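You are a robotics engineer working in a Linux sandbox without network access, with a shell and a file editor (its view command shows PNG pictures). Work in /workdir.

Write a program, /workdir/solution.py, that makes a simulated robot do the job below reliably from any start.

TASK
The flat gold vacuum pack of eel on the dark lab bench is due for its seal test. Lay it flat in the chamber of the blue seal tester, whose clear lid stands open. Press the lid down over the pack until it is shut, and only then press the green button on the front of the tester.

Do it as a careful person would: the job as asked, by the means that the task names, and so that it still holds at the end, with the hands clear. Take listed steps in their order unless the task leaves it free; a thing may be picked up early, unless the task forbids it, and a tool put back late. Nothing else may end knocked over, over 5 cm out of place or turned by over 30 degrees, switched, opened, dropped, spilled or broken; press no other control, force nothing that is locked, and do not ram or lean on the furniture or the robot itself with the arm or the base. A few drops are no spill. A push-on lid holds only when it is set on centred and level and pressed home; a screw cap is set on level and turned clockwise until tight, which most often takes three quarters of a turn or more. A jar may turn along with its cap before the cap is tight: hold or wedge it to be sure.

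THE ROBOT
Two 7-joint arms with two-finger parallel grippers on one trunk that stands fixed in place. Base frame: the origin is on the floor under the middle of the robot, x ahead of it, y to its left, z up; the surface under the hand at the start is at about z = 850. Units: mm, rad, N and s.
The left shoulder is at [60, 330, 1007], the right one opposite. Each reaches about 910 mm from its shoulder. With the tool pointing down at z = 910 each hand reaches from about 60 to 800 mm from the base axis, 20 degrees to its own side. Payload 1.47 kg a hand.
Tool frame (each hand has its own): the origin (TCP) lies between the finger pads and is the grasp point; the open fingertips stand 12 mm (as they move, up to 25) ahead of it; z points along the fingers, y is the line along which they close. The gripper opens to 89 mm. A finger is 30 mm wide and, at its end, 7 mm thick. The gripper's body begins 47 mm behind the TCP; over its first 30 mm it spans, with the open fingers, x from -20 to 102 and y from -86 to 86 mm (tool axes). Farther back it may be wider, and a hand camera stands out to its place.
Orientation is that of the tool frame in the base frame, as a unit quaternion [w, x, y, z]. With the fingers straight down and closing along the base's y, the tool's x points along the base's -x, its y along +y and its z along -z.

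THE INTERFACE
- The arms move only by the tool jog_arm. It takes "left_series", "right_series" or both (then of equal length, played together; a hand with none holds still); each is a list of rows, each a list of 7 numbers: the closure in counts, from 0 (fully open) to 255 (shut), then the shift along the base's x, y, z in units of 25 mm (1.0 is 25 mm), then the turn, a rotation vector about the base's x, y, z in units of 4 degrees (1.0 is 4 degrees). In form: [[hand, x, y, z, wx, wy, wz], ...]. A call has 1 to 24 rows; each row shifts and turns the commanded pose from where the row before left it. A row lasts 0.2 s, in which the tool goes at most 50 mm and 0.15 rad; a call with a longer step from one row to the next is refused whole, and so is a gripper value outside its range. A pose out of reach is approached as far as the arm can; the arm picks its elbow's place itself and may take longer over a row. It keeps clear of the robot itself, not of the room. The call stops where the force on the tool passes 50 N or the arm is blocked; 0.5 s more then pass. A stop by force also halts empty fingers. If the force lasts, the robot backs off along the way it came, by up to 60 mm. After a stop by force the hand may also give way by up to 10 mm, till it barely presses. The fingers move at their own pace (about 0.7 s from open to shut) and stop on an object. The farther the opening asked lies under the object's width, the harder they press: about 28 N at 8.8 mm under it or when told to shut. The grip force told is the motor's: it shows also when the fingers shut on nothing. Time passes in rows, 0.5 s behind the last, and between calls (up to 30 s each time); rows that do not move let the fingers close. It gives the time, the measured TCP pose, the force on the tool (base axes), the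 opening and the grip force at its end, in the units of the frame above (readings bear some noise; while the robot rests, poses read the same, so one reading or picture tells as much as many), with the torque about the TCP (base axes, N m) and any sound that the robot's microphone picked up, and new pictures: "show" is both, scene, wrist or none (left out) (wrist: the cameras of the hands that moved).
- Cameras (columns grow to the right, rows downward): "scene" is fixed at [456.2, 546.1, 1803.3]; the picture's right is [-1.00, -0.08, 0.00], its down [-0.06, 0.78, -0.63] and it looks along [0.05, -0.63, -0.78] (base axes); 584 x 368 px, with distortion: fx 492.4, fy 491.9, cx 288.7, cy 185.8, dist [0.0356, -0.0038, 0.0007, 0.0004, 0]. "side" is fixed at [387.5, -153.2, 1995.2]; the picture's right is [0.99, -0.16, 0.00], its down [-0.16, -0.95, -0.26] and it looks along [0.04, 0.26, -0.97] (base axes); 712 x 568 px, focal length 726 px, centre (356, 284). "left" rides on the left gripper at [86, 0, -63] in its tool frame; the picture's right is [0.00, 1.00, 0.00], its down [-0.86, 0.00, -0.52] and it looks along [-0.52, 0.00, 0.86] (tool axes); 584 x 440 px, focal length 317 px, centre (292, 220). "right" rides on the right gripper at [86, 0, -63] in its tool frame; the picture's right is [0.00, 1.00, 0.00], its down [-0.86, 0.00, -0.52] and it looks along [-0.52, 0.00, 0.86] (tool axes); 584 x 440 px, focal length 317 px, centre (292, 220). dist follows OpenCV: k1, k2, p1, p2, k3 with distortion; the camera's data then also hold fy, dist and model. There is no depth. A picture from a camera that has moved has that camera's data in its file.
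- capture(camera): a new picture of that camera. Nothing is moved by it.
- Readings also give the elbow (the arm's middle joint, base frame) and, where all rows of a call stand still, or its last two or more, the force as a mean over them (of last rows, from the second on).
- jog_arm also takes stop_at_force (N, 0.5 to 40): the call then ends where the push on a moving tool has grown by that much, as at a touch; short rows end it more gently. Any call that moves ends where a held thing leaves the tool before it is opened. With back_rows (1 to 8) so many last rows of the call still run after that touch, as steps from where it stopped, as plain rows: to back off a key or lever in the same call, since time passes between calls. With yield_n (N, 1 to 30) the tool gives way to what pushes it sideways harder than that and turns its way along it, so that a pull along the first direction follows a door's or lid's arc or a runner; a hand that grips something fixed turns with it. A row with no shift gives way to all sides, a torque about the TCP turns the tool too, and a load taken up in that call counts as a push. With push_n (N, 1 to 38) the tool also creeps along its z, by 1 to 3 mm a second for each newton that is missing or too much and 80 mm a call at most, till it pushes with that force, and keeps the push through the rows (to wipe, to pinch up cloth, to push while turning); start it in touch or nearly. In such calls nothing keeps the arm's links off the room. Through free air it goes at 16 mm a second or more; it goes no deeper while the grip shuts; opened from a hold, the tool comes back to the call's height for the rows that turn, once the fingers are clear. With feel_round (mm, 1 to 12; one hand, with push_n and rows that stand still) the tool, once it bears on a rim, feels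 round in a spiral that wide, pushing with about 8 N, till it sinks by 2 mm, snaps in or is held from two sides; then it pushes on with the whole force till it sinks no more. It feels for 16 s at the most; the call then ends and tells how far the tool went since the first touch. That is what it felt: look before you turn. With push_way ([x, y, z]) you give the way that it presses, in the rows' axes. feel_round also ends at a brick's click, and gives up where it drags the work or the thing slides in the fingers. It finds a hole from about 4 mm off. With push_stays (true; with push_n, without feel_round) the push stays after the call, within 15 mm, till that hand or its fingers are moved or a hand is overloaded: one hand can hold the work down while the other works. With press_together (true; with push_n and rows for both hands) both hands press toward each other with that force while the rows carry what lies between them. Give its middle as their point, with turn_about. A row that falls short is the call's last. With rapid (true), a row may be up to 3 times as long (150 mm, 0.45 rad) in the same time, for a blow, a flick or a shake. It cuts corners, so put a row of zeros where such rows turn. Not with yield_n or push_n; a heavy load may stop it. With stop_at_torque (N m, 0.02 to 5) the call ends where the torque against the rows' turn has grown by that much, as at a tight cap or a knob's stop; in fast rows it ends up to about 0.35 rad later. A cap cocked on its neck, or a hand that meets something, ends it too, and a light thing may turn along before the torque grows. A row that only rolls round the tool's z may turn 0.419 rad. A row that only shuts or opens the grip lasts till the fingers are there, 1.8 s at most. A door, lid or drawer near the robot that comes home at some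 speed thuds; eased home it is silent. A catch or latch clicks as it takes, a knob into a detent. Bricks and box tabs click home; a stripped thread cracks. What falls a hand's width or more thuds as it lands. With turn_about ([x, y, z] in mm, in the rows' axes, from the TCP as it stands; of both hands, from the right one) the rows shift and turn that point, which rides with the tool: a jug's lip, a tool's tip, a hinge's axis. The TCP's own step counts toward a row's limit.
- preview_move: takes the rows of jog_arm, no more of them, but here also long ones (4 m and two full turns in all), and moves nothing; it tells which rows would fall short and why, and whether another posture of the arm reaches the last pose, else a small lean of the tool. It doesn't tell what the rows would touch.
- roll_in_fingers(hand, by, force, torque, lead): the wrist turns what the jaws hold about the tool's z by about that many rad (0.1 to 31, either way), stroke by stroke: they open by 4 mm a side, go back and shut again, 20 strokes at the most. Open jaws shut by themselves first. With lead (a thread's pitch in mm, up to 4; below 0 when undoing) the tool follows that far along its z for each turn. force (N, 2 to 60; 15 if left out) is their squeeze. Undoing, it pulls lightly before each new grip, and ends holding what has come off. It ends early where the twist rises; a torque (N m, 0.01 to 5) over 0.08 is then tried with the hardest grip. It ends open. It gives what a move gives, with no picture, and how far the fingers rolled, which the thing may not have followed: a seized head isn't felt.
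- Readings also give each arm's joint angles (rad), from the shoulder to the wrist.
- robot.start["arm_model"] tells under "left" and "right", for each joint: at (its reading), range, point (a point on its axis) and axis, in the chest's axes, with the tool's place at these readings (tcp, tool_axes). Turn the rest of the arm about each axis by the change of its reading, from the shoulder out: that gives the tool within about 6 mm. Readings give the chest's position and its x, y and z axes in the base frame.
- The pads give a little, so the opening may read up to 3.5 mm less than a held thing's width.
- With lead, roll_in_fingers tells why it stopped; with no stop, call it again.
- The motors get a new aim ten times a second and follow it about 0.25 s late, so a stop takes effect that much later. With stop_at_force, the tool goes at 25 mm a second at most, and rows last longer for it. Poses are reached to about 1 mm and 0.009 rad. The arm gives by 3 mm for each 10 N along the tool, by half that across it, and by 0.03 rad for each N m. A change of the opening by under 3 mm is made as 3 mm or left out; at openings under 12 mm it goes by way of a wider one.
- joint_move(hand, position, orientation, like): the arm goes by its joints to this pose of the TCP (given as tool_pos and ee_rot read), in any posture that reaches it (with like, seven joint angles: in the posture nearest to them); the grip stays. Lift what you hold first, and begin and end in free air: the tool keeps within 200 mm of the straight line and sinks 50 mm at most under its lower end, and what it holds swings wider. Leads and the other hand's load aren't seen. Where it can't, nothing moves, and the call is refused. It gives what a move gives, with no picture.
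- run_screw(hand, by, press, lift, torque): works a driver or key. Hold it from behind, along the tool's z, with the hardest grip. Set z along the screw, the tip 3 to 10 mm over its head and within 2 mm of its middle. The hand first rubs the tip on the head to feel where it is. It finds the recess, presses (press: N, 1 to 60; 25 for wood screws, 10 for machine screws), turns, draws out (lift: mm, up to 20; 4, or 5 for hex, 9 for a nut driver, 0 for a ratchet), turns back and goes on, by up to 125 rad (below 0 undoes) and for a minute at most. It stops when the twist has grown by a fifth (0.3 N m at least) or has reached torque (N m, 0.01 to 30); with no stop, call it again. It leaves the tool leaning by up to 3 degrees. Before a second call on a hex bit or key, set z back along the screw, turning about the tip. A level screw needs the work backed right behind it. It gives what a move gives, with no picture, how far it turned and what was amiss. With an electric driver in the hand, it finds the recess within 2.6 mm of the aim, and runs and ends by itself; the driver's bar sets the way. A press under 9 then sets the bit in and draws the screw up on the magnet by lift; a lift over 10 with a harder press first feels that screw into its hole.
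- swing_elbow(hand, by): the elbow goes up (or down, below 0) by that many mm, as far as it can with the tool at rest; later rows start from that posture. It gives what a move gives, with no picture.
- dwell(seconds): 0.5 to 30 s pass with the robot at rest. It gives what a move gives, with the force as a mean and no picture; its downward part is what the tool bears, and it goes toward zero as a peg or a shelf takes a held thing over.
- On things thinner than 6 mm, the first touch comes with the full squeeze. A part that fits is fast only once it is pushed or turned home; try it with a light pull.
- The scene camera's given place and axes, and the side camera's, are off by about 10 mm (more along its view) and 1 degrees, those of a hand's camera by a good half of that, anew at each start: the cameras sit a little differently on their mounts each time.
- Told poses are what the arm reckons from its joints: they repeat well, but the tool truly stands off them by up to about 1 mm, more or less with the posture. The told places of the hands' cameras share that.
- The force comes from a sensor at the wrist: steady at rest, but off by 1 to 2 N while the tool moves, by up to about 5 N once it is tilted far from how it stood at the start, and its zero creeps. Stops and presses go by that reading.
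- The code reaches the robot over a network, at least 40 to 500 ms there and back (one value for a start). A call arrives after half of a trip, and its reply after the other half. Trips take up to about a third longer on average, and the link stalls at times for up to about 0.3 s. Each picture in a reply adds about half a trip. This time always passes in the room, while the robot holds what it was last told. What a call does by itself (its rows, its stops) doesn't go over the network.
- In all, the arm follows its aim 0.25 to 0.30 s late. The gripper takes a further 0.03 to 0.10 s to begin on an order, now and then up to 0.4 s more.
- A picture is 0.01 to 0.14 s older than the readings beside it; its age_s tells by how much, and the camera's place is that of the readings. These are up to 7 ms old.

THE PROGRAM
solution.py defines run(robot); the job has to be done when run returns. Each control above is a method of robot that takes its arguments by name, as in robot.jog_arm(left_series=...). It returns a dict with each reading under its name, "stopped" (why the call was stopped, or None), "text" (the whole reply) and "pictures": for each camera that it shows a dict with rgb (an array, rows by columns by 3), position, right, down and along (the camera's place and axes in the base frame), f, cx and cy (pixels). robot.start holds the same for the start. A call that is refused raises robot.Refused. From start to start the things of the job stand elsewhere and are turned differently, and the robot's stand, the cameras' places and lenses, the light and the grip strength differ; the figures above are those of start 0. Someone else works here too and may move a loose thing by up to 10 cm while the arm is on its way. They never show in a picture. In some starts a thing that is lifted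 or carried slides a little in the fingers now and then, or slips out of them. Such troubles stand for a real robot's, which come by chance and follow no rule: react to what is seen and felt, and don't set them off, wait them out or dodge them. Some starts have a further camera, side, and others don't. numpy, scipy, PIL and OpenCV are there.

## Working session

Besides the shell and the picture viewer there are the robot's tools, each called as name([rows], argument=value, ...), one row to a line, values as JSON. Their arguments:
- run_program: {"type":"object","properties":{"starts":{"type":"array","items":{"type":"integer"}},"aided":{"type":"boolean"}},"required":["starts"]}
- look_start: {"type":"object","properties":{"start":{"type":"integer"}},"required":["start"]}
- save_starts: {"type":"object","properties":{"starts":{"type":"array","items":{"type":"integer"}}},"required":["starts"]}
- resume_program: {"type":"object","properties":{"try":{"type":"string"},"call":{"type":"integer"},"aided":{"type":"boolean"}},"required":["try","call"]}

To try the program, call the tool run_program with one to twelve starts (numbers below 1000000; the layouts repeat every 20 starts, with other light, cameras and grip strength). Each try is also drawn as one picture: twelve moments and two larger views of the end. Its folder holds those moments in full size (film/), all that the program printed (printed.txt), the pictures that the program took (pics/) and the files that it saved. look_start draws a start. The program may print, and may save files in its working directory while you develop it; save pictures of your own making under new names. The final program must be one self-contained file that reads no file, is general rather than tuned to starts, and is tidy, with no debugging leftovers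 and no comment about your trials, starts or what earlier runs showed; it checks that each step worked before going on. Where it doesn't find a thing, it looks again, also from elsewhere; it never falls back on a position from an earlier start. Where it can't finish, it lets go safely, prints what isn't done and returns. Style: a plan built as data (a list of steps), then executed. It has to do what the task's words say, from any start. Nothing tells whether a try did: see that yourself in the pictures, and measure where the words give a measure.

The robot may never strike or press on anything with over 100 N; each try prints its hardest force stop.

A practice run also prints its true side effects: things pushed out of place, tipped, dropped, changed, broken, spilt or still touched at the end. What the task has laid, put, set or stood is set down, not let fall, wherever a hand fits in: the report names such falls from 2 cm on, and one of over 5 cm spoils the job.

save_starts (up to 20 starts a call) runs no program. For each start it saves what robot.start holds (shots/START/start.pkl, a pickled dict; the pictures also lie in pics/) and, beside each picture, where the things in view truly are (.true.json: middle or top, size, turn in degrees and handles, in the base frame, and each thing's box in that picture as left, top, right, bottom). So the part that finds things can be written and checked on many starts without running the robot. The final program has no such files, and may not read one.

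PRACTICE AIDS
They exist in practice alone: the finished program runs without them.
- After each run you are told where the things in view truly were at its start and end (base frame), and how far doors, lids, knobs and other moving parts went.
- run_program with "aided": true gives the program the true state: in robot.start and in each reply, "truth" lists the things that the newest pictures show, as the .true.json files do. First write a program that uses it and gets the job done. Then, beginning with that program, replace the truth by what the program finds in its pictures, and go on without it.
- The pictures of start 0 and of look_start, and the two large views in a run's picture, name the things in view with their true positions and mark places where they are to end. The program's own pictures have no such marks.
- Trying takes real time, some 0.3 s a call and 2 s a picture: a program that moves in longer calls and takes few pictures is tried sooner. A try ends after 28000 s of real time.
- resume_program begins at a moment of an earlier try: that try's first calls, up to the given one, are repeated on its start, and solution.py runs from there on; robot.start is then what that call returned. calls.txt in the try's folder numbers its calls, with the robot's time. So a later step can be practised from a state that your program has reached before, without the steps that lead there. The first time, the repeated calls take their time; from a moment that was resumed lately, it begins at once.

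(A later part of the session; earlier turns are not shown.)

run_program(starts=[20,21,22,23,24,25,26,27,28,29,30,31], aided=true)

```text
start 20: the program ran to its end; ended at 163 s after 84 calls; force stops 0; side effects: none; picture: runs/017_start20/film.png
truly, at the start (base frame, mm): vacuum-packed eel middle [330.0, -48.0, 858.0], turned 63.0 degrees; seal tester chamber top [590.0, 150.0, 972.0], turned -90.0 degrees; seal tester lid middle [719.0, 150.0, 1165.0], turned to 96.0 degrees (shut 0.0, open 96.0); seal tester test button middle [432.0, 10.0, 925.0], slid to -0.0 (shut 0.0, open 4.0); seal tester power switch middle [429.0, 300.0, 915.0], turned to 90.0 degrees (shut 0.0, open 90.0)
truly, at the end (base frame, mm): vacuum-packed eel middle [587.0, 150.0, 980.0], turned 90.0 degrees; seal tester chamber top [590.0, 150.0, 972.0], turned -90.0 degrees; seal tester lid middle [590.0, 150.0, 1031.0], turned to -0.0 degrees (shut 0.0, open 96.0); seal tester test button middle [432.0, 10.0, 925.0], slid to -0.0 (shut 0.0, open 4.0); seal tester power switch middle [429.0, 300.0, 915.0], turned to 90.0 degrees (shut 0.0, open 90.0)
truly, parts that move: seal tester lid turns from 0 (shut) to 96 (open) degrees: 96 at the start, -0 to 96 on the way, -0 at the end; seal tester test button slides from 0 (shut) to 4 (open) mm: -0 at the start, -0 to 3.6 on the way, -0 at the end; seal tester power switch turns from 0 (shut) to 90 (open) degrees: 90 at the start, 90 to 90 on the way, 90 at the end; north lab bench sixth unit top drawer slides from 0 (shut) to 432 (open) mm: 0 at the start, 0 to 0 on the way, 0 at the end; north lab bench fifth unit top drawer slides from 0 (shut) to 432 (open) mm: 0 at the start, 0 to 0 on the way, 0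 at the end
could not lay the pack in the chamber: the pack slipped out over the chamber

start 21: the program ran to its end; ended at 129 s after 65 calls; force stops 0; side effects: none; picture: runs/017_start21/film.png
truly, at the start (base frame, mm): vacuum-packed eel middle [304.0, -166.0, 858.0], turned -85.0 degrees; seal tester chamber top [590.0, 50.0, 972.0], turned -90.0 degrees; seal tester lid middle [719.0, 50.0, 1165.0], turned to 96.0 degrees (shut 0.0, open 96.0); seal tester test button middle [432.0, -90.0, 925.0], slid to -0.0 (shut 0.0, open 4.0); seal tester power switch middle [429.0, 200.0, 915.0], turned to 90.0 degrees (shut 0.0, open 90.0); swab reader read button middle [512.0, 540.0, 920.0], slid to -0.0 (shut 0.0, open 4.0)
truly, at the end (base frame, mm): vacuum-packed eel middle [587.0, 45.0, 980.0], turned -91.0 degrees; seal tester chamber top [590.0, 50.0, 972.0], turned -90.0 degrees; seal tester lid middle [590.0, 50.0, 1031.0], turned to -0.0 degrees (shut 0.0, open 96.0); seal tester test button middle [432.0, -90.0, 925.0], slid to -0.0 (shut 0.0, open 4.0); seal tester power switch middle [429.0, 200.0, 915.0], turned to 90.0 degrees (shut 0.0, open 90.0)
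truly, parts that move: seal tester lid turns from 0 (shut) to 96 (open) degrees: 96 at the start, 0 to 96 on the way, -0 at the end; seal tester test button slides from 0 (shut) to 4 (open) mm: -0 at the start, -0 to 2.9 on the way, -0 at the end; seal tester power switch turns from 0 (shut) to 90 (open) degrees: 90 at the start, 90 to 90 on the way, 90 at the end; swab reader read button slides from 0 (shut) to 4 (open) mm: -0 at the start, -0 to -0 on the way, -0 at the end; north lab bench sixth unit top drawer slides from 0 (shut) to 432 (open) mm: 0 at the start, 0 to 0 on the way, 0 at the end; north lab bench fifth unit top drawer slides from 0 (shut) to 432 (open) mm: 0 at the start, 0 to 0 on the way, 0 at the end

start 22: the program ran to its end; ended at 463 s after 250 calls; force stops 0; side effects: none; picture: runs/017_start22/film.png
truly, at the start (base frame, mm): vacuum-packed eel middle [420.0, 222.0, 858.0], turned -87.0 degrees; seal tester chamber top [640.0, 100.0, 972.0], turned -90.0 degrees; seal tester lid middle [769.0, 100.0, 1165.0], turned to 96.0 degrees (shut 0.0, open 96.0); seal tester test button middle [482.0, -40.0, 925.0], slid to -0.0 (shut 0.0, open 4.0); seal tester power switch middle [479.0, 250.0, 915.0], turned to 90.0 degrees (shut 0.0, open 90.0)
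truly, at the end (base frame, mm): vacuum-packed eel middle [636.0, 100.0, 980.0], turned -90.0 degrees; seal tester chamber top [640.0, 100.0, 972.0], turned -90.0 degrees; seal tester lid middle [640.0, 100.0, 1031.0], turned to -0.0 degrees (shut 0.0, open 96.0); seal tester test button middle [482.0, -40.0, 925.0], slid to -0.0 (shut 0.0, open 4.0)
truly, parts that move: seal tester lid turns from 0 (shut) to 96 (open) degrees: 96 at the start, -0 to 96 on the way, -0 at the end; seal tester test button slides from 0 (shut) to 4 (open) mm: -0 at the start, -0 to 3.1 on the way, -0 at the end; seal tester power switch turns from 0 (shut) to 90 (open) degrees: 90 at the start, 90 to 90 on the way, 90 at the end; north lab bench fifth unit top drawer slides from 0 (shut) to 432 (open) mm: 0 at the start, 0 to 0 on the way, 0 at the end; north lab bench fifth unit second drawer slides from 0 (shut) to 432 (open) mm: 0 at the start, 0 to 0 on the way, 0 at the end; north lab bench sixth unit top drawer slides from 0 (shut) to 432 (open) mm: 0 at the start, 0 to 0 on the way, 0 at the end
could not bring the pack over the chamber: the left arm did not get through (stopped in row 4 (left hand): the held thing left the tool; the commanded pose is now the measured one)
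could not get over the pack: the pack does not stay where the hand can take it

start 23: the program ran to its end; ended at 144 s after 65 calls; force stops 0; side effects: none; picture: runs/017_start23/film.png
truly, at the start (base frame, mm): vacuum-packed eel middle [455.0, -274.0, 858.0], turned -39.0 degrees; seal tester chamber top [640.0, 50.0, 972.0], turned -90.0 degrees; seal tester lid middle [769.0, 50.0, 1165.0], turned to 96.0 degrees (shut 0.0, open 96.0); seal tester test button middle [482.0, -90.0, 925.0], slid to -0.0 (shut 0.0, open 4.0); seal tester power switch middle [479.0, 200.0, 915.0], turned to 90.0 degrees (shut 0.0, open 90.0); swab reader read button middle [562.0, 540.0, 920.0], slid to -0.0 (shut 0.0, open 4.0)
truly, at the end (base frame, mm): vacuum-packed eel middle [637.0, 47.0, 980.0], turned -90.0 degrees; seal tester chamber top [640.0, 50.0, 972.0], turned -90.0 degrees; seal tester lid middle [640.0, 50.0, 1031.0], turned to -0.0 degrees (shut 0.0, open 96.0); seal tester test button middle [482.0, -90.0, 925.0], slid to -0.0 (shut 0.0, open 4.0)
truly, parts that move: seal tester lid turns from 0 (shut) to 96 (open) degrees: 96 at the start, -0 to 96 on the way, -0 at the end; seal tester test button slides from 0 (shut) to 4 (open) mm: -0 at the start, -0 to 3.7 on the way, -0 at the end; seal tester power switch turns from 0 (shut) to 90 (open) degrees: 90 at the start, 90 to 90 on the way, 90 at the end; swab reader read button slides from 0 (shut) to 4 (open) mm: -0 at the start, -0 to -0 on the way, -0 at the end; north lab bench sixth unit top drawer slides from 0 (shut) to 432 (open) mm: 0 at the start, 0 to 0 on the way, 0 at the end; north lab bench fifth unit top drawer slides from 0 (shut) to 432 (open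) mm: 0 at the start, 0 to 0 on the way, 0 at the end

start 24: the program ran to its end; ended at 134 s after 64 calls; force stops 0; side effects: none; picture: runs/017_start24/film.png
truly, at the start (base frame, mm): vacuum-packed eel middle [465.0, -165.0, 858.0], turned 1.0 degrees; seal tester chamber top [640.0, 150.0, 972.0], turned -90.0 degrees; seal tester lid middle [769.0, 150.0, 1165.0], turned to 96.0 degrees (shut 0.0, open 96.0); seal tester test button middle [482.0, 10.0, 925.0], slid to -0.0 (shut 0.0, open 4.0); seal tester power switch middle [479.0, 300.0, 915.0], turned to 90.0 degrees (shut 0.0, open 90.0)
truly, at the end (base frame, mm): vacuum-packed eel middle [634.0, 152.0, 980.0], turned 89.0 degrees; seal tester chamber top [640.0, 150.0, 972.0], turned -90.0 degrees; seal tester lid middle [640.0, 150.0, 1031.0], turned to -0.0 degrees (shut 0.0, open 96.0); seal tester test button middle [482.0, 10.0, 925.0], slid to -0.0 (shut 0.0, open 4.0); seal tester power switch middle [479.0, 300.0, 915.0], turned to 90.0 degrees (shut 0.0, open 90.0)
truly, parts that move: seal tester lid turns from 0 (shut) to 96 (open) degrees: 96 at the start, -0 to 96 on the way, -0 at the end; seal tester test button slides from 0 (shut) to 4 (open) mm: -0 at the start, -0 to 3.2 on the way, -0 at the end; seal tester power switch turns from 0 (shut) to 90 (open) degrees: 90 at the start, 90 to 90 on the way, 90 at the end; north lab bench sixth unit top drawer slides from 0 (shut) to 432 (open) mm: 0 at the start, 0 to 0 on the way, 0 at the end; north lab bench fifth unit top drawer slides from 0 (shut) to 432 (open) mm: 0 at the start, 0 to 0 on the way, 0 at the end

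start 25: the program ran to its end; ended at 143 s after 66 calls; force stops 0; side effects: none; picture: runs/017_start25/film.png
truly, at the start (base frame, mm): vacuum-packed eel middle [432.0, -207.0, 858.0], turned -119.0 degrees; seal tester chamber top [690.0, 50.0, 972.0], turned -90.0 degrees; seal tester lid middle [819.0, 50.0, 1165.0], turned to 96.0 degrees (shut 0.0, open 96.0); seal tester test button middle [532.0, -90.0, 925.0], slid to -0.0 (shut 0.0, open 4.0); seal tester power switch middle [529.0, 200.0, 915.0], turned to 90.0 degrees (shut 0.0, open 90.0)
truly, at the end (base frame, mm): vacuum-packed eel middle [686.0, 44.0, 980.0], turned -90.0 degrees; seal tester chamber top [690.0, 50.0, 972.0], turned -90.0 degrees; seal tester lid middle [690.0, 50.0, 1031.0], turned to -0.0 degrees (shut 0.0, open 96.0); seal tester test button middle [532.0, -90.0, 925.0], slid to -0.0 (shut 0.0, open 4.0)
truly, parts that move: seal tester lid turns from 0 (shut) to 96 (open) degrees: 96 at the start, 0 to 96 on the way, -0 at the end; seal tester test button slides from 0 (shut) to 4 (open) mm: -0 at the start, -0 to 3.1 on the way, -0 at the end; seal tester power switch turns from 0 (shut) to 90 (open) degrees: 90 at the start, 90 to 90 on the way, 90 at the end; north lab bench sixth unit top drawer slides from 0 (shut) to 432 (open) mm: 0 at the start, 0 to 0 on the way, 0 at the end; north lab bench fifth unit top drawer slides from 0 (shut) to 432 (open) mm: 0 at the start, 0 to 0 on the way, 0 at the end

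start 26: the program ran to its end; ended at 136 s after 65 calls; force stops 0; side effects: none; picture: runs/017_start26/film.png
truly, at the start (base frame, mm): vacuum-packed eel middle [327.0, -70.0, 858.0], turned 68.0 degrees; seal tester chamber top [590.0, 150.0, 972.0], turned -90.0 degrees; seal tester lid middle [719.0, 150.0, 1165.0], turned to 96.0 degrees (shut 0.0, open 96.0); seal tester test button middle [432.0, 10.0, 925.0], slid to -0.0 (shut 0.0, open 4.0); seal tester power switch middle [429.0, 300.0, 915.0], turned to 90.0 degrees (shut 0.0, open 90.0)
truly, at the end (base frame, mm): vacuum-packed eel middle [586.0, 148.0, 980.0], turned 89.0 degrees; seal tester chamber top [590.0, 150.0, 972.0], turned -90.0 degrees; seal tester lid middle [590.0, 150.0, 1031.0], turned to -0.0 degrees (shut 0.0, open 96.0); seal tester test button middle [432.0, 10.0, 925.0], slid to -0.0 (shut 0.0, open 4.0); seal tester power switch middle [429.0, 300.0, 915.0], turned to 90.0 degrees (shut 0.0, open 90.0)
truly, parts that move: seal tester lid turns from 0 (shut) to 96 (open) degrees: 96 at the start, 0 to 96 on the way, -0 at the end; seal tester test button slides from 0 (shut) to 4 (open) mm: -0 at the start, -0 to 3.5 on the way, -0 at the end; seal tester power switch turns from 0 (shut) to 90 (open) degrees: 90 at the start, 90 to 90 on the way, 90 at the end; north lab bench sixth unit top drawer slides from 0 (shut) to 432 (open) mm: 0 at the start, 0 to 0 on the way, 0 at the end; north lab bench fifth unit top drawer slides from 0 (shut) to 432 (open) mm: 0 at the start, 0 to 0 on the way, 0 at the end

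start 27: the program ran to its end; ended at 122 s after 64 calls; force stops 0; side effects: none; picture: runs/017_start27/film.png
truly, at the start (base frame, mm): vacuum-packed eel middle [426.0, -165.0, 858.0], turned 119.0 degrees; seal tester chamber top [640.0, 150.0, 972.0], turned -90.0 degrees; seal tester lid middle [769.0, 150.0, 1165.0], turned to 96.0 degrees (shut 0.0, open 96.0); seal tester test button middle [482.0, 10.0, 925.0], slid to -0.0 (shut 0.0, open 4.0); seal tester power switch middle [479.0, 300.0, 915.0], turned to 90.0 degrees (shut 0.0, open 90.0)
truly, at the end (base frame, mm): vacuum-packed eel middle [636.0, 147.0, 980.0], turned 89.0 degrees; seal tester chamber top [640.0, 150.0, 972.0], turned -90.0 degrees; seal tester lid middle [640.0, 150.0, 1031.0], turned to -0.0 degrees (shut 0.0, open 96.0); seal tester test button middle [482.0, 10.0, 925.0], slid to -0.0 (shut 0.0, open 4.0); seal tester power switch middle [479.0, 300.0, 915.0], turned to 90.0 degrees (shut 0.0, open 90.0)
truly, parts that move: seal tester lid turns from 0 (shut) to 96 (open) degrees: 96 at the start, -0 to 96 on the way, -0 at the end; seal tester test button slides from 0 (shut) to 4 (open) mm: -0 at the start, -0 to 3.5 on the way, -0 at the end; seal tester power switch turns from 0 (shut) to 90 (open) degrees: 90 at the start, 90 to 90 on the way, 90 at the end; north lab bench sixth unit top drawer slides from 0 (shut) to 432 (open) mm: 0 at the start, 0 to 0 on the way, 0 at the end

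start 28: the program ran to its end; ended at 167 s after 87 calls; force stops 0; side effects: none; picture: runs/017_start28/film.png
truly, at the start (base frame, mm): vacuum-packed eel middle [384.0, -50.0, 858.0], turned 120.0 degrees; seal tester chamber top [640.0, 100.0, 972.0], turned -90.0 degrees; seal tester lid middle [769.0, 100.0, 1165.0], turned to 96.0 degrees (shut 0.0, open 96.0); seal tester test button middle [482.0, -40.0, 925.0], slid to -0.0 (shut 0.0, open 4.0); seal tester power switch middle [479.0, 250.0, 915.0], turned to 90.0 degrees (shut 0.0, open 90.0)
truly, at the end (base frame, mm): vacuum-packed eel middle [637.0, 103.0, 980.0], turned 90.0 degrees; seal tester chamber top [640.0, 100.0, 972.0], turned -90.0 degrees; seal tester lid middle [640.0, 100.0, 1031.0], turned to -0.0 degrees (shut 0.0, open 96.0); seal tester test button middle [482.0, -40.0, 925.0], slid to -0.0 (shut 0.0, open 4.0)
truly, parts that move: seal tester lid turns from 0 (shut) to 96 (open) degrees: 96 at the start, -0 to 96 on the way, -0 at the end; seal tester test button slides from 0 (shut) to 4 (open) mm: -0 at the start, -0 to 2.7 on the way, -0 at the end; seal tester power switch turns from 0 (shut) to 90 (open) degrees: 90 at the start, 90 to 90 on the way, 90 at the end; north lab bench sixth unit top drawer slides from 0 (shut) to 432 (open) mm: 0 at the start, 0 to 0 on the way, 0 at the end; north lab bench fifth unit top drawer slides from 0 (shut) to 432 (open) mm: 0 at the start, 0 to 0 on the way, 0 at the end

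start 29: the program ran to its end; ended at 122 s after 64 calls; force stops 0; side effects: none; picture: runs/017_start29/film.png
truly, at the start (base frame, mm): vacuum-packed eel middle [298.0, -3.0, 858.0], turned 93.0 degrees; seal tester chamber top [590.0, 150.0, 972.0], turned -90.0 degrees; seal tester lid middle [719.0, 150.0, 1165.0], turned to 96.0 degrees (shut 0.0, open 96.0); seal tester test button middle [432.0, 10.0, 925.0], slid to -0.0 (shut 0.0, open 4.0); seal tester power switch middle [429.0, 300.0, 915.0], turned to 90.0 degrees (shut 0.0, open 90.0); swab reader read button middle [512.0, 640.0, 920.0], slid to -0.0 (shut 0.0, open 4.0)
truly, at the end (base frame, mm): vacuum-packed eel middle [587.0, 152.0, 980.0], turned 89.0 degrees; seal tester chamber top [590.0, 150.0, 972.0], turned -90.0 degrees; seal tester lid middle [590.0, 150.0, 1031.0], turned to -0.0 degrees (shut 0.0, open 96.0); seal tester test button middle [432.0, 10.0, 925.0], slid to -0.0 (shut 0.0, open 4.0); seal tester power switch middle [429.0, 300.0, 915.0], turned to 90.0 degrees (shut 0.0, open 90.0)
truly, parts that move: seal tester lid turns from 0 (shut) to 96 (open) degrees: 96 at the start, -0 to 96 on the way, -0 at the end; seal tester test button slides from 0 (shut) to 4 (open) mm: -0 at the start, -0 to 3.3 on the way, -0 at the end; seal tester power switch turns from 0 (shut) to 90 (open) degrees: 90 at the start, 90 to 90 on the way, 90 at the end; swab reader read button slides from 0 (shut) to 4 (open) mm: -0 at the start, -0 to -0 on the way, -0 at the end; north lab bench sixth unit top drawer slides from 0 (shut) to 432 (open) mm: 0 at the start, 0 to 0 on the way, 0 at the end; north lab bench fifth unit top drawer slides from 0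 (shut) to 432 (open) mm: 0 at the start, 0 to 0 on the way, 0 at the end

start 30: the program ran to its end; ended at 470 s after 217 calls; force stops 0; side effects: none; picture: runs/017_start30/film.png
truly, at the start (base frame, mm): vacuum-packed eel middle [331.0, 105.0, 858.0], turned -116.0 degrees; seal tester chamber top [590.0, 150.0, 972.0], turned -90.0 degrees; seal tester lid middle [719.0, 150.0, 1165.0], turned to 96.0 degrees (shut 0.0, open 96.0); seal tester test button middle [432.0, 10.0, 925.0], slid to -0.0 (shut 0.0, open 4.0); seal tester power switch middle [429.0, 300.0, 915.0], turned to 90.0 degrees (shut 0.0, open 90.0)
truly, at the end (base frame, mm): vacuum-packed eel middle [331.0, 105.0, 858.0], turned -116.0 degrees; seal tester chamber top [590.0, 150.0, 972.0], turned -90.0 degrees; seal tester lid middle [719.0, 150.0, 1165.0], turned to 96.0 degrees (shut 0.0, open 96.0); seal tester test button middle [432.0, 10.0, 925.0], slid to -0.0 (shut 0.0, open 4.0); seal tester power switch middle [429.0, 300.0, 915.0], turned to 90.0 degrees (shut 0.0, open 90.0)
truly, parts that move: seal tester lid turns from 0 (shut) to 96 (open) degrees: 96 at the start, 96 to 96 on the way, 96 at the end; seal tester test button slides from 0 (shut) to 4 (open) mm: -0 at the start, -0 to -0 on the way, -0 at the end; seal tester power switch turns from 0 (shut) to 90 (open) degrees: 90 at the start, 90 to 90 on the way, 90 at the end; north lab bench sixth unit top drawer slides from 0 (shut) to 432 (open) mm: 0 at the start, 0 to 0 on the way, 0 at the end; north lab bench fifth unit top drawer slides from 0 (shut) to 432 (open) mm: 0 at the start, 0 to 0 on the way, 0 at the end
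could not get over the pack: the pack does not stay where the hand can take it
could not get over the pack: the pack does not stay where the hand can take it
could not get over the pack: the pack does not stay where the hand can take it
could not get over the pack: the pack does not stay where the hand can take it
could not get over the pack: the pack does not stay where the hand can take it
NOT DONE: find the pack; get over the pack; pick the pack up; bring the pack over the chamber; lay the pack in the chamber; check that the pack lies flat; take the lid's handle; lower the lid; press the lid shut; press the green button; clear the hands

start 31: the program ran to its end; ended at 134 s after 64 calls; force stops 0; side effects: none; picture: runs/017_start31/film.png
truly, at the start (base frame, mm): vacuum-packed eel middle [426.0, 229.0, 858.0], turned -70.0 degrees; seal tester chamber top [690.0, 150.0, 972.0], turned -90.0 degrees; seal tester lid middle [819.0, 150.0, 1165.0], turned to 96.0 degrees (shut 0.0, open 96.0); seal tester test button middle [532.0, 10.0, 925.0], slid to -0.0 (shut 0.0, open 4.0); seal tester power switch middle [529.0, 300.0, 915.0], turned to 90.0 degrees (shut 0.0, open 90.0)
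truly, at the end (base frame, mm): vacuum-packed eel middle [688.0, 150.0, 980.0], turned -90.0 degrees; seal tester chamber top [690.0, 150.0, 972.0], turned -90.0 degrees; seal tester lid middle [690.0, 150.0, 1031.0], turned to -0.0 degrees (shut 0.0, open 96.0); seal tester test button middle [532.0, 10.0, 925.0], slid to -0.0 (shut 0.0, open 4.0)
truly, parts that move: seal tester lid turns from 0 (shut) to 96 (open) degrees: 96 at the start, -0 to 96 on the way, -0 at the end; seal tester test button slides from 0 (shut) to 4 (open) mm: -0 at the start, -0 to 3.2 on the way, -0 at the end; seal tester power switch turns from 0 (shut) to 90 (open) degrees: 90 at the start, 90 to 90 on the way, 90 at the end; north lab bench fifth unit top drawer slides from 0 (shut) to 432 (open) mm: 0 at the start, 0 to 0 on the way, 0 at the end; swab reader read button slides from 0 (shut) to 4 (open) mm: -0 at the start, -0 to -0 on the way, -0 at the end; north lab bench fifth unit second drawer slides from 0 (shut) to 432 (open) mm: 0 at the start, 0 to 0 on the way, 0 at the end; north lab bench sixth unit top drawer slides from 0 (shut) to 432 (open) mm: 0 at the start, 0 to 0 on the way, 0 at the end
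```

```bash
cd /workdir && head -1 runs/017_start30/log.txt; sed -n 2,62p runs/017_start30/log.txt | cut -c1-170; echo; python3 summ.py 'runs/017_start22' | cut -c1-150
```

```text
cwd /workdir/runs/017_start30
  > fit_mount (array([-3. ,  4.6, 12.5]), array([-0.9, -0.1, -0.4]), 0.95) cpu0.3
  > fit_mount (array([ 0.9, -4.5, -1.6]), array([-0.3, -0. , -0.3]), 0.8) cpu0.3
  > see_tester (array([588.3, 145.4]), -1.55) cpu0.0
  #1 l n24 t6 [ 235.4  344.1 1248.8] F [-0.1  0.1  0. ] g 88.7 0.1 q [ 0.2 -0.8 -0.1  1.8 -0.1  2.1  0.3] e [ -97  371 1256]  
  #2 l n10 t9 [ 198.   350.2 1257.2] F [0.1 0.1 0. ] g 88.7 0.2 q [-0.3 -0.8  0.1  1.8  0.   2.2  1.3] e [-107  270 1246]  
  #3 joint_move l t10 [ 200.5  350.  1256.5] q [-0.1 -0.8 -0.   1.8 -0.   2.2  1.4] e [-114  308 1247] 
  #4 r n12 t14 [ 199.7 -349.8 1255.8] F [ 0.5 -0.2 -0.1] g 88.7 0.0 q [-0.1 -0.8 -0.   1.8  0.   2.2  1.4] e [-115 -305 1247]  
  #5 joint_move r t15 [ 200.  -349.7 1257.1] q [-0.1 -0.8  0.   1.8  0.   2.2  1.4] e [-114 -305 1248] 
  #6 l n24 t21 [ 348.9  202.9 1134.3] F [ 0.   0.3 -0.1] g 88.7 0.1 q [ 1.  -0.6 -0.4  2.  -0.2  1.7 -1.1] e [  16  443 1279]  
  #7 l n8 t23 [ 398.7  154.5 1093.4] F [0.1 0.  0. ] g 88.7 0.1 q [ 1.3 -0.4 -0.7  2.  -0.3  1.5 -2.1] e [  71  424 1289]  
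  > fit_mount (array([-2.8,  4.6, 12.1]), array([-1. , -0.3, -0.2]), 0.97) cpu0.2
  > see_tester (array([592.1, 150.8]), -0.6) cpu0.0
done: find the tester
  > fit_sides 0.96 cpu0.0
  > track_pack [337.2 106.9] 245 z850 score 0.71 flat 1.00 err [6.2 1.9 0.6] true [331.0, 105.0, 858.0] tilt 0 cpu0.0
  > fit_sides 0.65 cpu0.0
  > track_pack [325.3  97.3] 245 z850 score 0.20 flat 0.00 err [-5.7 -7.7  0.7] true [331.0, 105.0, 858.0] tilt 0 cpu0.0
  > fit_sides 0.94 cpu0.0
  > track_pack [335.5 107.4] 244 z850 score 0.41 flat 1.00 err [4.5 2.4 0.1] true [331.0, 105.0, 858.0] tilt 0 cpu0.0
done: find the pack
  #9 l n20 t30 [ 278.4  153.2 1141.4] F [ 0.3 -0.1  0.1] g 88.7 0.0 q [ 0.7 -1.1 -0.   2.5 -0.   1.2  0. ] e [-119  477 1194]  
  > fit_sides 0.95 cpu0.0
  > track_pack [327.4 108.3] 244 z850 score 0.73 flat 1.00 err [-3.6  3.3  0.3] true [331.0, 105.0, 858.0] tilt 0 cpu0.0
  #11 l n14 t35 [ 347.3  147.  1069. ] F [-0.1  0.1  0.1] g 88.7 0.1 q [ 1.1 -0.5 -0.4  2.2 -0.2  1.4 -1.2] e [  29  431 1285]  
  #12 l n4 t36 [346.3 147.2 916.9] F [ 0.   0.2 -0.1] g 88.7 0.1 q [ 1.1 -0.4 -0.5  2.6 -0.2  1.  -1.2] e [  43  412 1293]  
  > fit_sides 1.0 cpu0.0
  > track_pack [333.9 109.7] 245 z850 score 1.00 flat 1.00 err [2.9 4.7 0.6] true [331.0, 105.0, 858.0] tilt 0 cpu0.0
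  #14 l n4 t39 [ 346.7  147.1 1068.9] F [-0.1  0.1 -0.3] g 88.7 0.1 q [ 1.1 -0.5 -0.4  2.2 -0.2  1.4 -1.2] e [  29  433 1285]  
  #15 l n14 t43 [ 275.7  155.7 1141. ] F [ 0.2 -0.1  0.1] g 88.7 0.1 q [ 0.7 -1.1 -0.   2.5 -0.   1.2  0. ] e [-121  478 1191]  
  > fit_sides 0.95 cpu0.0
  > track_pack [327.8 108.6] 244 z850 score 0.73 flat 1.00 err [-3.2  3.6  0.3] true [331.0, 105.0, 858.0] tilt 0 cpu0.0
  #17 l n14 t47 [ 346.7  148.3 1069.1] F [0.  0.1 0. ] g 88.7 0.0 q [ 1.1 -0.5 -0.4  2.2 -0.2  1.4 -1.2] e [  29  432 1285]  
  #18 l n4 t49 [347.  149.  916.8] F [ 0.1  0.2 -0.3] g 88.7 0.1 q [ 1.1 -0.4 -0.5  2.6 -0.2  1.  -1.2] e [  44  414 1292]  
  > fit_sides 0.98 cpu0.0
  > track_pack [333.6 109.3] 245 z850 score 1.00 flat 1.00 err [2.6 4.3 0.5] true [331.0, 105.0, 858.0] tilt 0 cpu0.0
  #20 l n4 t51 [ 346.8  148.2 1069.4] F [ 0.1  0.  -0.2] g 88.7 0.1 q [ 1.1 -0.5 -0.4  2.2 -0.2  1.4 -1.2] e [  30  434 1284]  
  #21 l n14 t55 [ 274.2  156.1 1141.9] F [0.2 0.  0.2] g 88.7 0.0 q [ 0.7 -1.1 -0.   2.5 -0.   1.2  0. ] e [-121  479 1191]  
  > fit_sides 0.95 cpu0.0
  > track_pack [327.4 108.3] 244 z850 score 0.73 flat 1.00 err [-3.6  3.3  0.2] true [331.0, 105.0, 858.0] tilt 0 cpu0.0
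  #23 l n14 t60 [ 345.9  148.6 1068.6] F [-0.1  0.2  0. ] g 88.7 0.0 q [ 1.1 -0.5 -0.4  2.2 -0.2  1.4 -1.2] e [  29  433 1285]  
  #24 l n4 t62 [345.8 148.9 916.5] F [ 0.   0.1 -0.2] g 88.7 0.0 q [ 1.1 -0.4 -0.5  2.6 -0.2  1.  -1.2] e [  44  414 1292]  
  > fit_sides 0.98 cpu0.0
  > track_pack [333.7 109.8] 245 z850 score 1.00 flat 1.00 err [2.7 4.8 0.6] true [331.0, 105.0, 858.0] tilt 0 cpu0.0
  #26 l n4 t64 [ 345.4  148.1 1069.3] F [0.1 0.1 0.3] g 88.7 0.1 q [ 1.1 -0.5 -0.4  2.2 -0.2  1.4 -1.2] e [  29  434 1284]  
  #27 l n14 t68 [ 274.7  157.  1141.8] F [ 0.3 -0.1  0. ] g 88.7 0.1 q [ 0.7 -1.1 -0.   2.5 -0.   1.2  0. ] e [-118  482 1190]  
  > fit_sides 0.95 cpu0.0
  > track_pack [327.6 108.8] 244 z850 score 0.73 flat 1.00 err [-3.4  3.8  0.3] true [331.0, 105.0, 858.0] tilt 0 cpu0.0
  #29 l n14 t72 [ 345.8  149.7 1069.1] F [ 0.1 -0.2 -0.1] g 88.7 0.0 q [ 1.1 -0.5 -0.4  2.2 -0.2  1.4 -1.2] e [  32  436 1284]  
  #30 l n4 t74 [345.  150.3 917.1] F [ 0.   0.  -0.1] g 88.7 0.0 q [ 1.1 -0.4 -0.5  2.6 -0.3  1.  -1.2] e [  45  418 1291]  
  > fit_sides 0.97 cpu0.0
  > track_pack [333.8 109.8] 245 z850 score 1.00 flat 1.00 err [2.8 4.8 0.6] true [331.0, 105.0, 858.0] tilt 0 cpu0.0
  #32 l n4 t76 [ 345.2  149.6 1068.8] F [ 0.2 -0.1  0.4] g 88.7 0.0 q [ 1.1 -0.5 -0.4  2.2 -0.2  1.4 -1.2] e [  31  438 1283]  
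  #33 l n14 t80 [ 273.9  157.  1141.6] F [ 0.4 -0.1  0. ] g 88.7 0.0 q [ 0.7 -1.1 -0.   2.5 -0.   1.2  0. ] e [-119  482 1190]  
  > fit_sides 0.95 cpu0.0
  > track_pack [327.5 108.2] 244 z850 score 0.74 flat 1.00 err [-3.5  3.2  0.2] true [331.0, 105.0, 858.0] tilt 0 cpu0.0
  #35 l n14 t85 [ 345.7  148.7 1069. ] F [0.2 0.3 0.3] g 88.7 0.0 q [ 1.1 -0.5 -0.4  2.2 -0.2  1.4 -1.2] e [  32  436 1284]  
  #36 l n4 t87 [345.4 148.7 917.7] F [-0.1 -0.1  0. ] g 88.7 0.0 q [ 1.1 -0.4 -0.5  2.6 -0.3  1.  -1.2] e [  45  416 1291]  
  > fit_sides 1.0 cpu0.0
  > track_pack [333.6 109.3] 245 z850 score 1.00 flat 1.00 err [2.6 4.3 0.6] true [331.0, 105.0, 858.0] tilt 0 cpu0.0
  #38 l n4 t89 [ 346.   148.5 1068.6] F [ 0.2 -0.1 -0.1] g 88.7 0.0 q [ 1.1 -0.5 -0.4  2.2 -0.2  1.4 -1.2] e [  31  436 1284]  
  #39 l n14 t93 [ 273.9  155.6 1141.9] F [ 0.1 -0.2  0. ] g 88.7 0.0 q [ 0.7 -1.1 -0.   2.5 -0.   1.2  0. ] e [-119  482 1190]  

== runs/017_start22
   tp  [418.4 219.9] 272 z850 score 0.73 flat 1.00 err [-1.6 -2.1 -0.7] 
   tp  [ 368. -372.7] 180 z850 score 0.13 flat 0.00 err [ -52. -594.7 -93.1] 
   tp  [420.9 222.5] 273 z850 score 0.73 flat 1.00 err [ 0.9 0.5 -0.4] 
   tp  [420. 224.] 273 z850 score 0.80 flat 1.00 err [ 0. 2. -0.5] 
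     > slide_for ('right', 0.0, -1.5707963267948966, array([-28.2,  10.3,   0. ])) cpu0.3
   tp  [420.7 225. ] 273 z850 score 1.00 flat 1.00 err [ 0.7 3. -0.3] 
   tp  [396.3 230. ] 265 z850 score 0.87 flat 1.00 err [-0.7 1. -0.1] 
     > slide_for ('left', 0.0, -1.0707963267948966, array([ 2.6, 14.8,  0.3])) cpu0.3
   tp  [395.5 232.6] 265 z850 score 1.00 flat 1.00 err [-1.5 3.6 -0.1] 
   tp  [399.4 234.6] 266 z850 score 0.88 flat 1.00 err [-0.6 0.6 -0.3] 
     > slide_for ('left', 0.0, -1.0707963267948966, array([-2.6, 14.8,  0.3])) cpu0.3
   tp  [399.3 236.5] 266 z850 score 1.00 flat 1.00 err [-0.7 2.5 -0.2] 
   tp  [398.6 235.1] 266 z850 score 0.87 flat 1.00 err [-0.4 0.1 -0.1] 
     > slide_for ('left', 0.0, -1.0707963267948966, array([-2.6, 14.8,  0.3])) cpu0.3
   tp  [398.8 238.1] 266 z850 score 1.00 flat 1.00 err [-0.2 3.1 -0.2] 
   tp  [399.9 241.5] 269 z850 score 0.88 flat 1.00 err [0.9 1.5 0.2] 
     > slide_for ('left', -30.0, -1.0707963267948966, array([-11.5,   9.6,   0. ])) cpu0.2
   tp  [398.4 243. ] 269 z850 score 1.00 flat 1.00 err [-0.6 3. 0.3] 
   tp  [388.8 251. ] 269 z850 score 0.85 flat 1.00 err [-0.2 1. 0.1] 
   tp  [389.9 249.5] 269 z850 score 1.00 flat 1.00 err [ 0.9 -0.5 0.2] 
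     #83 l n6 t169 [ 396.4  219.  1064.3] F [-0.1  0.  -0.3] g 58.9 0.1 q [-0.  -0.4  0.3  2.2  0.1  1.4  1.8] e [ -20  313 1293] thud STOP stopped in
   could not bring the pack over the chamber: the left arm did not get through (stopped in row 4 (left hand): the held thing left the tool; the comman
   tp  [408.7 190.1] 269 z850 score 0.75 flat 1.00 err [ 15.7 -16.9 0.9] 
   tp  [393.3 207.6] 269 z850 score 0.80 flat 1.00 err [0.3 0.6 0.6] 
     > slide_for ('left', -30.0, -1.0707963267948966, array([-2.6, 14.8,  0.3])) cpu0.4
   tp  [393.4 208.6] 268 z850 score 1.00 flat 1.00 err [0.4 1.6 0.5] 
   tp  [391.5 209. ] 269 z850 score 0.87 flat 1.00 err [-0.5 1. -0.2] 
     > slide_for ('left', -30.0, -1.0707963267948966, array([ 2.6, 14.8,  0.3])) cpu0.4
   tp  [390.7 211. ] 269 z850 score 1.00 flat 1.00 err [-1.3 3. -0.1] 
   tp  [390.5 210. ] 269 z850 score 0.87 flat 1.00 err [-0.5 1. 0.1] 
     > slide_for ('left', -30.0, -1.0707963267948966, array([ 2.6, 14.8,  0.3])) cpu0.3
   tp  [390.2 212. ] 269 z850 score 1.00 flat 1.00 err [-0.8 3. 0.2] 
   tp  [389.5 212. ] 269 z850 score 0.86 flat 1.00 err [-0.5 0. 0.5] 
     > slide_for ('left', -30.0, -1.0707963267948966, array([ 2.6, 14.8,  0.3])) cpu0.3
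   tp  [389.5 214. ] 270 z850 score 1.00 flat 1.00 err [-0.5 2. 0.6] 
   tp  [388.1 214. ] 270 z850 score 0.87 flat 1.00 err [-0.9 1. -0.1] 
     > slide_for ('left', -30.0, -1.0707963267948966, array([ 2.6, 14.8,  0.3])) cpu0.3
   tp  [387.9 214.5] 270 z850 score 1.00 flat 1.00 err [-1.1 1.5 -0.1] 
   tp  [387.8 215. ] 270 z850 score 0.86 flat 1.00 err [-0.2 -0. 0.2] 
     > slide_for ('left', -30.0, -1.0707963267948966, array([ 2.6, 14.8,  0.3])) cpu0.3
   tp  [387.5 217. ] 270 z850 score 1.00 flat 1.00 err [-0.5 2. 0.2] 
   could not get over the pack: the pack does not stay where the hand can take it
   tp  [403.1 199.5] 271 z850 score 0.76 flat 1.00 err [ 15.1 -16.5 -0. ] 
   tp  [388.4 217. ] 271 z850 score 0.80 flat 1.00 err [ 0.4 1. -0.4] 
     > slide_for ('left', -30.0, -1.0707963267948966, array([-2.6, 14.8,  0.3])) cpu0.3
   tp  [387.3 218.5] 271 z850 score 1.00 flat 1.00 err [-0.7 2.5 -0.4] 
   tp  [385. 219.4] 271 z850 score 0.85 flat 1.00 err [0. 0.4 0.1] 
     > slide_for ('left', -30.0, -1.0707963267948966, array([ 2.6, 14.8,  0.3])) cpu0.3
   tp  [384.8 221.9] 271 z850 score 1.00 flat 1.00 err [-0.2 2.9 0.2] 
   tp  [384.2 220.5] 271 z850 score 0.85 flat 1.00 err [-0.8 0.5 0.3] 
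     > slide_for ('left', -30.0, -1.0707963267948966, array([ 2.6, 14.8,  0. ])) cpu0.1
   tp  [384.1 221.5] 271 z850 score 1.00 flat 1.00 err [-0.9 1.5 0.3] 
   tp  [389.4 233.9] 271 z850 score 0.84 flat 1.00 err [-0.6 0.9 0.4] 
   tp  [389.9 232.9] 271 z850 score 1.00 flat 1.00 err [-0.1 -0.1 0.3] 
     > track_pack IN HAND [ 2.5 -0.4] -0.3 flat True true [635.0, 97.0, 1051.0] yaw -91.0 tilt 0 cpu0.0
   tp  [635.8 100. ] 270 z972 score 0.88 flat 1.00 err [-0.2 0. -0.2] 
        ! rot err 1.3 deg
        ! rot err 1.3 deg
   > see_tester (array([639.4,  99.3]), -0.38) cpu0.0 qmax [2.1 1.2 2.5 2.7 1.2 2.2 2.3] lidF 7.2
```

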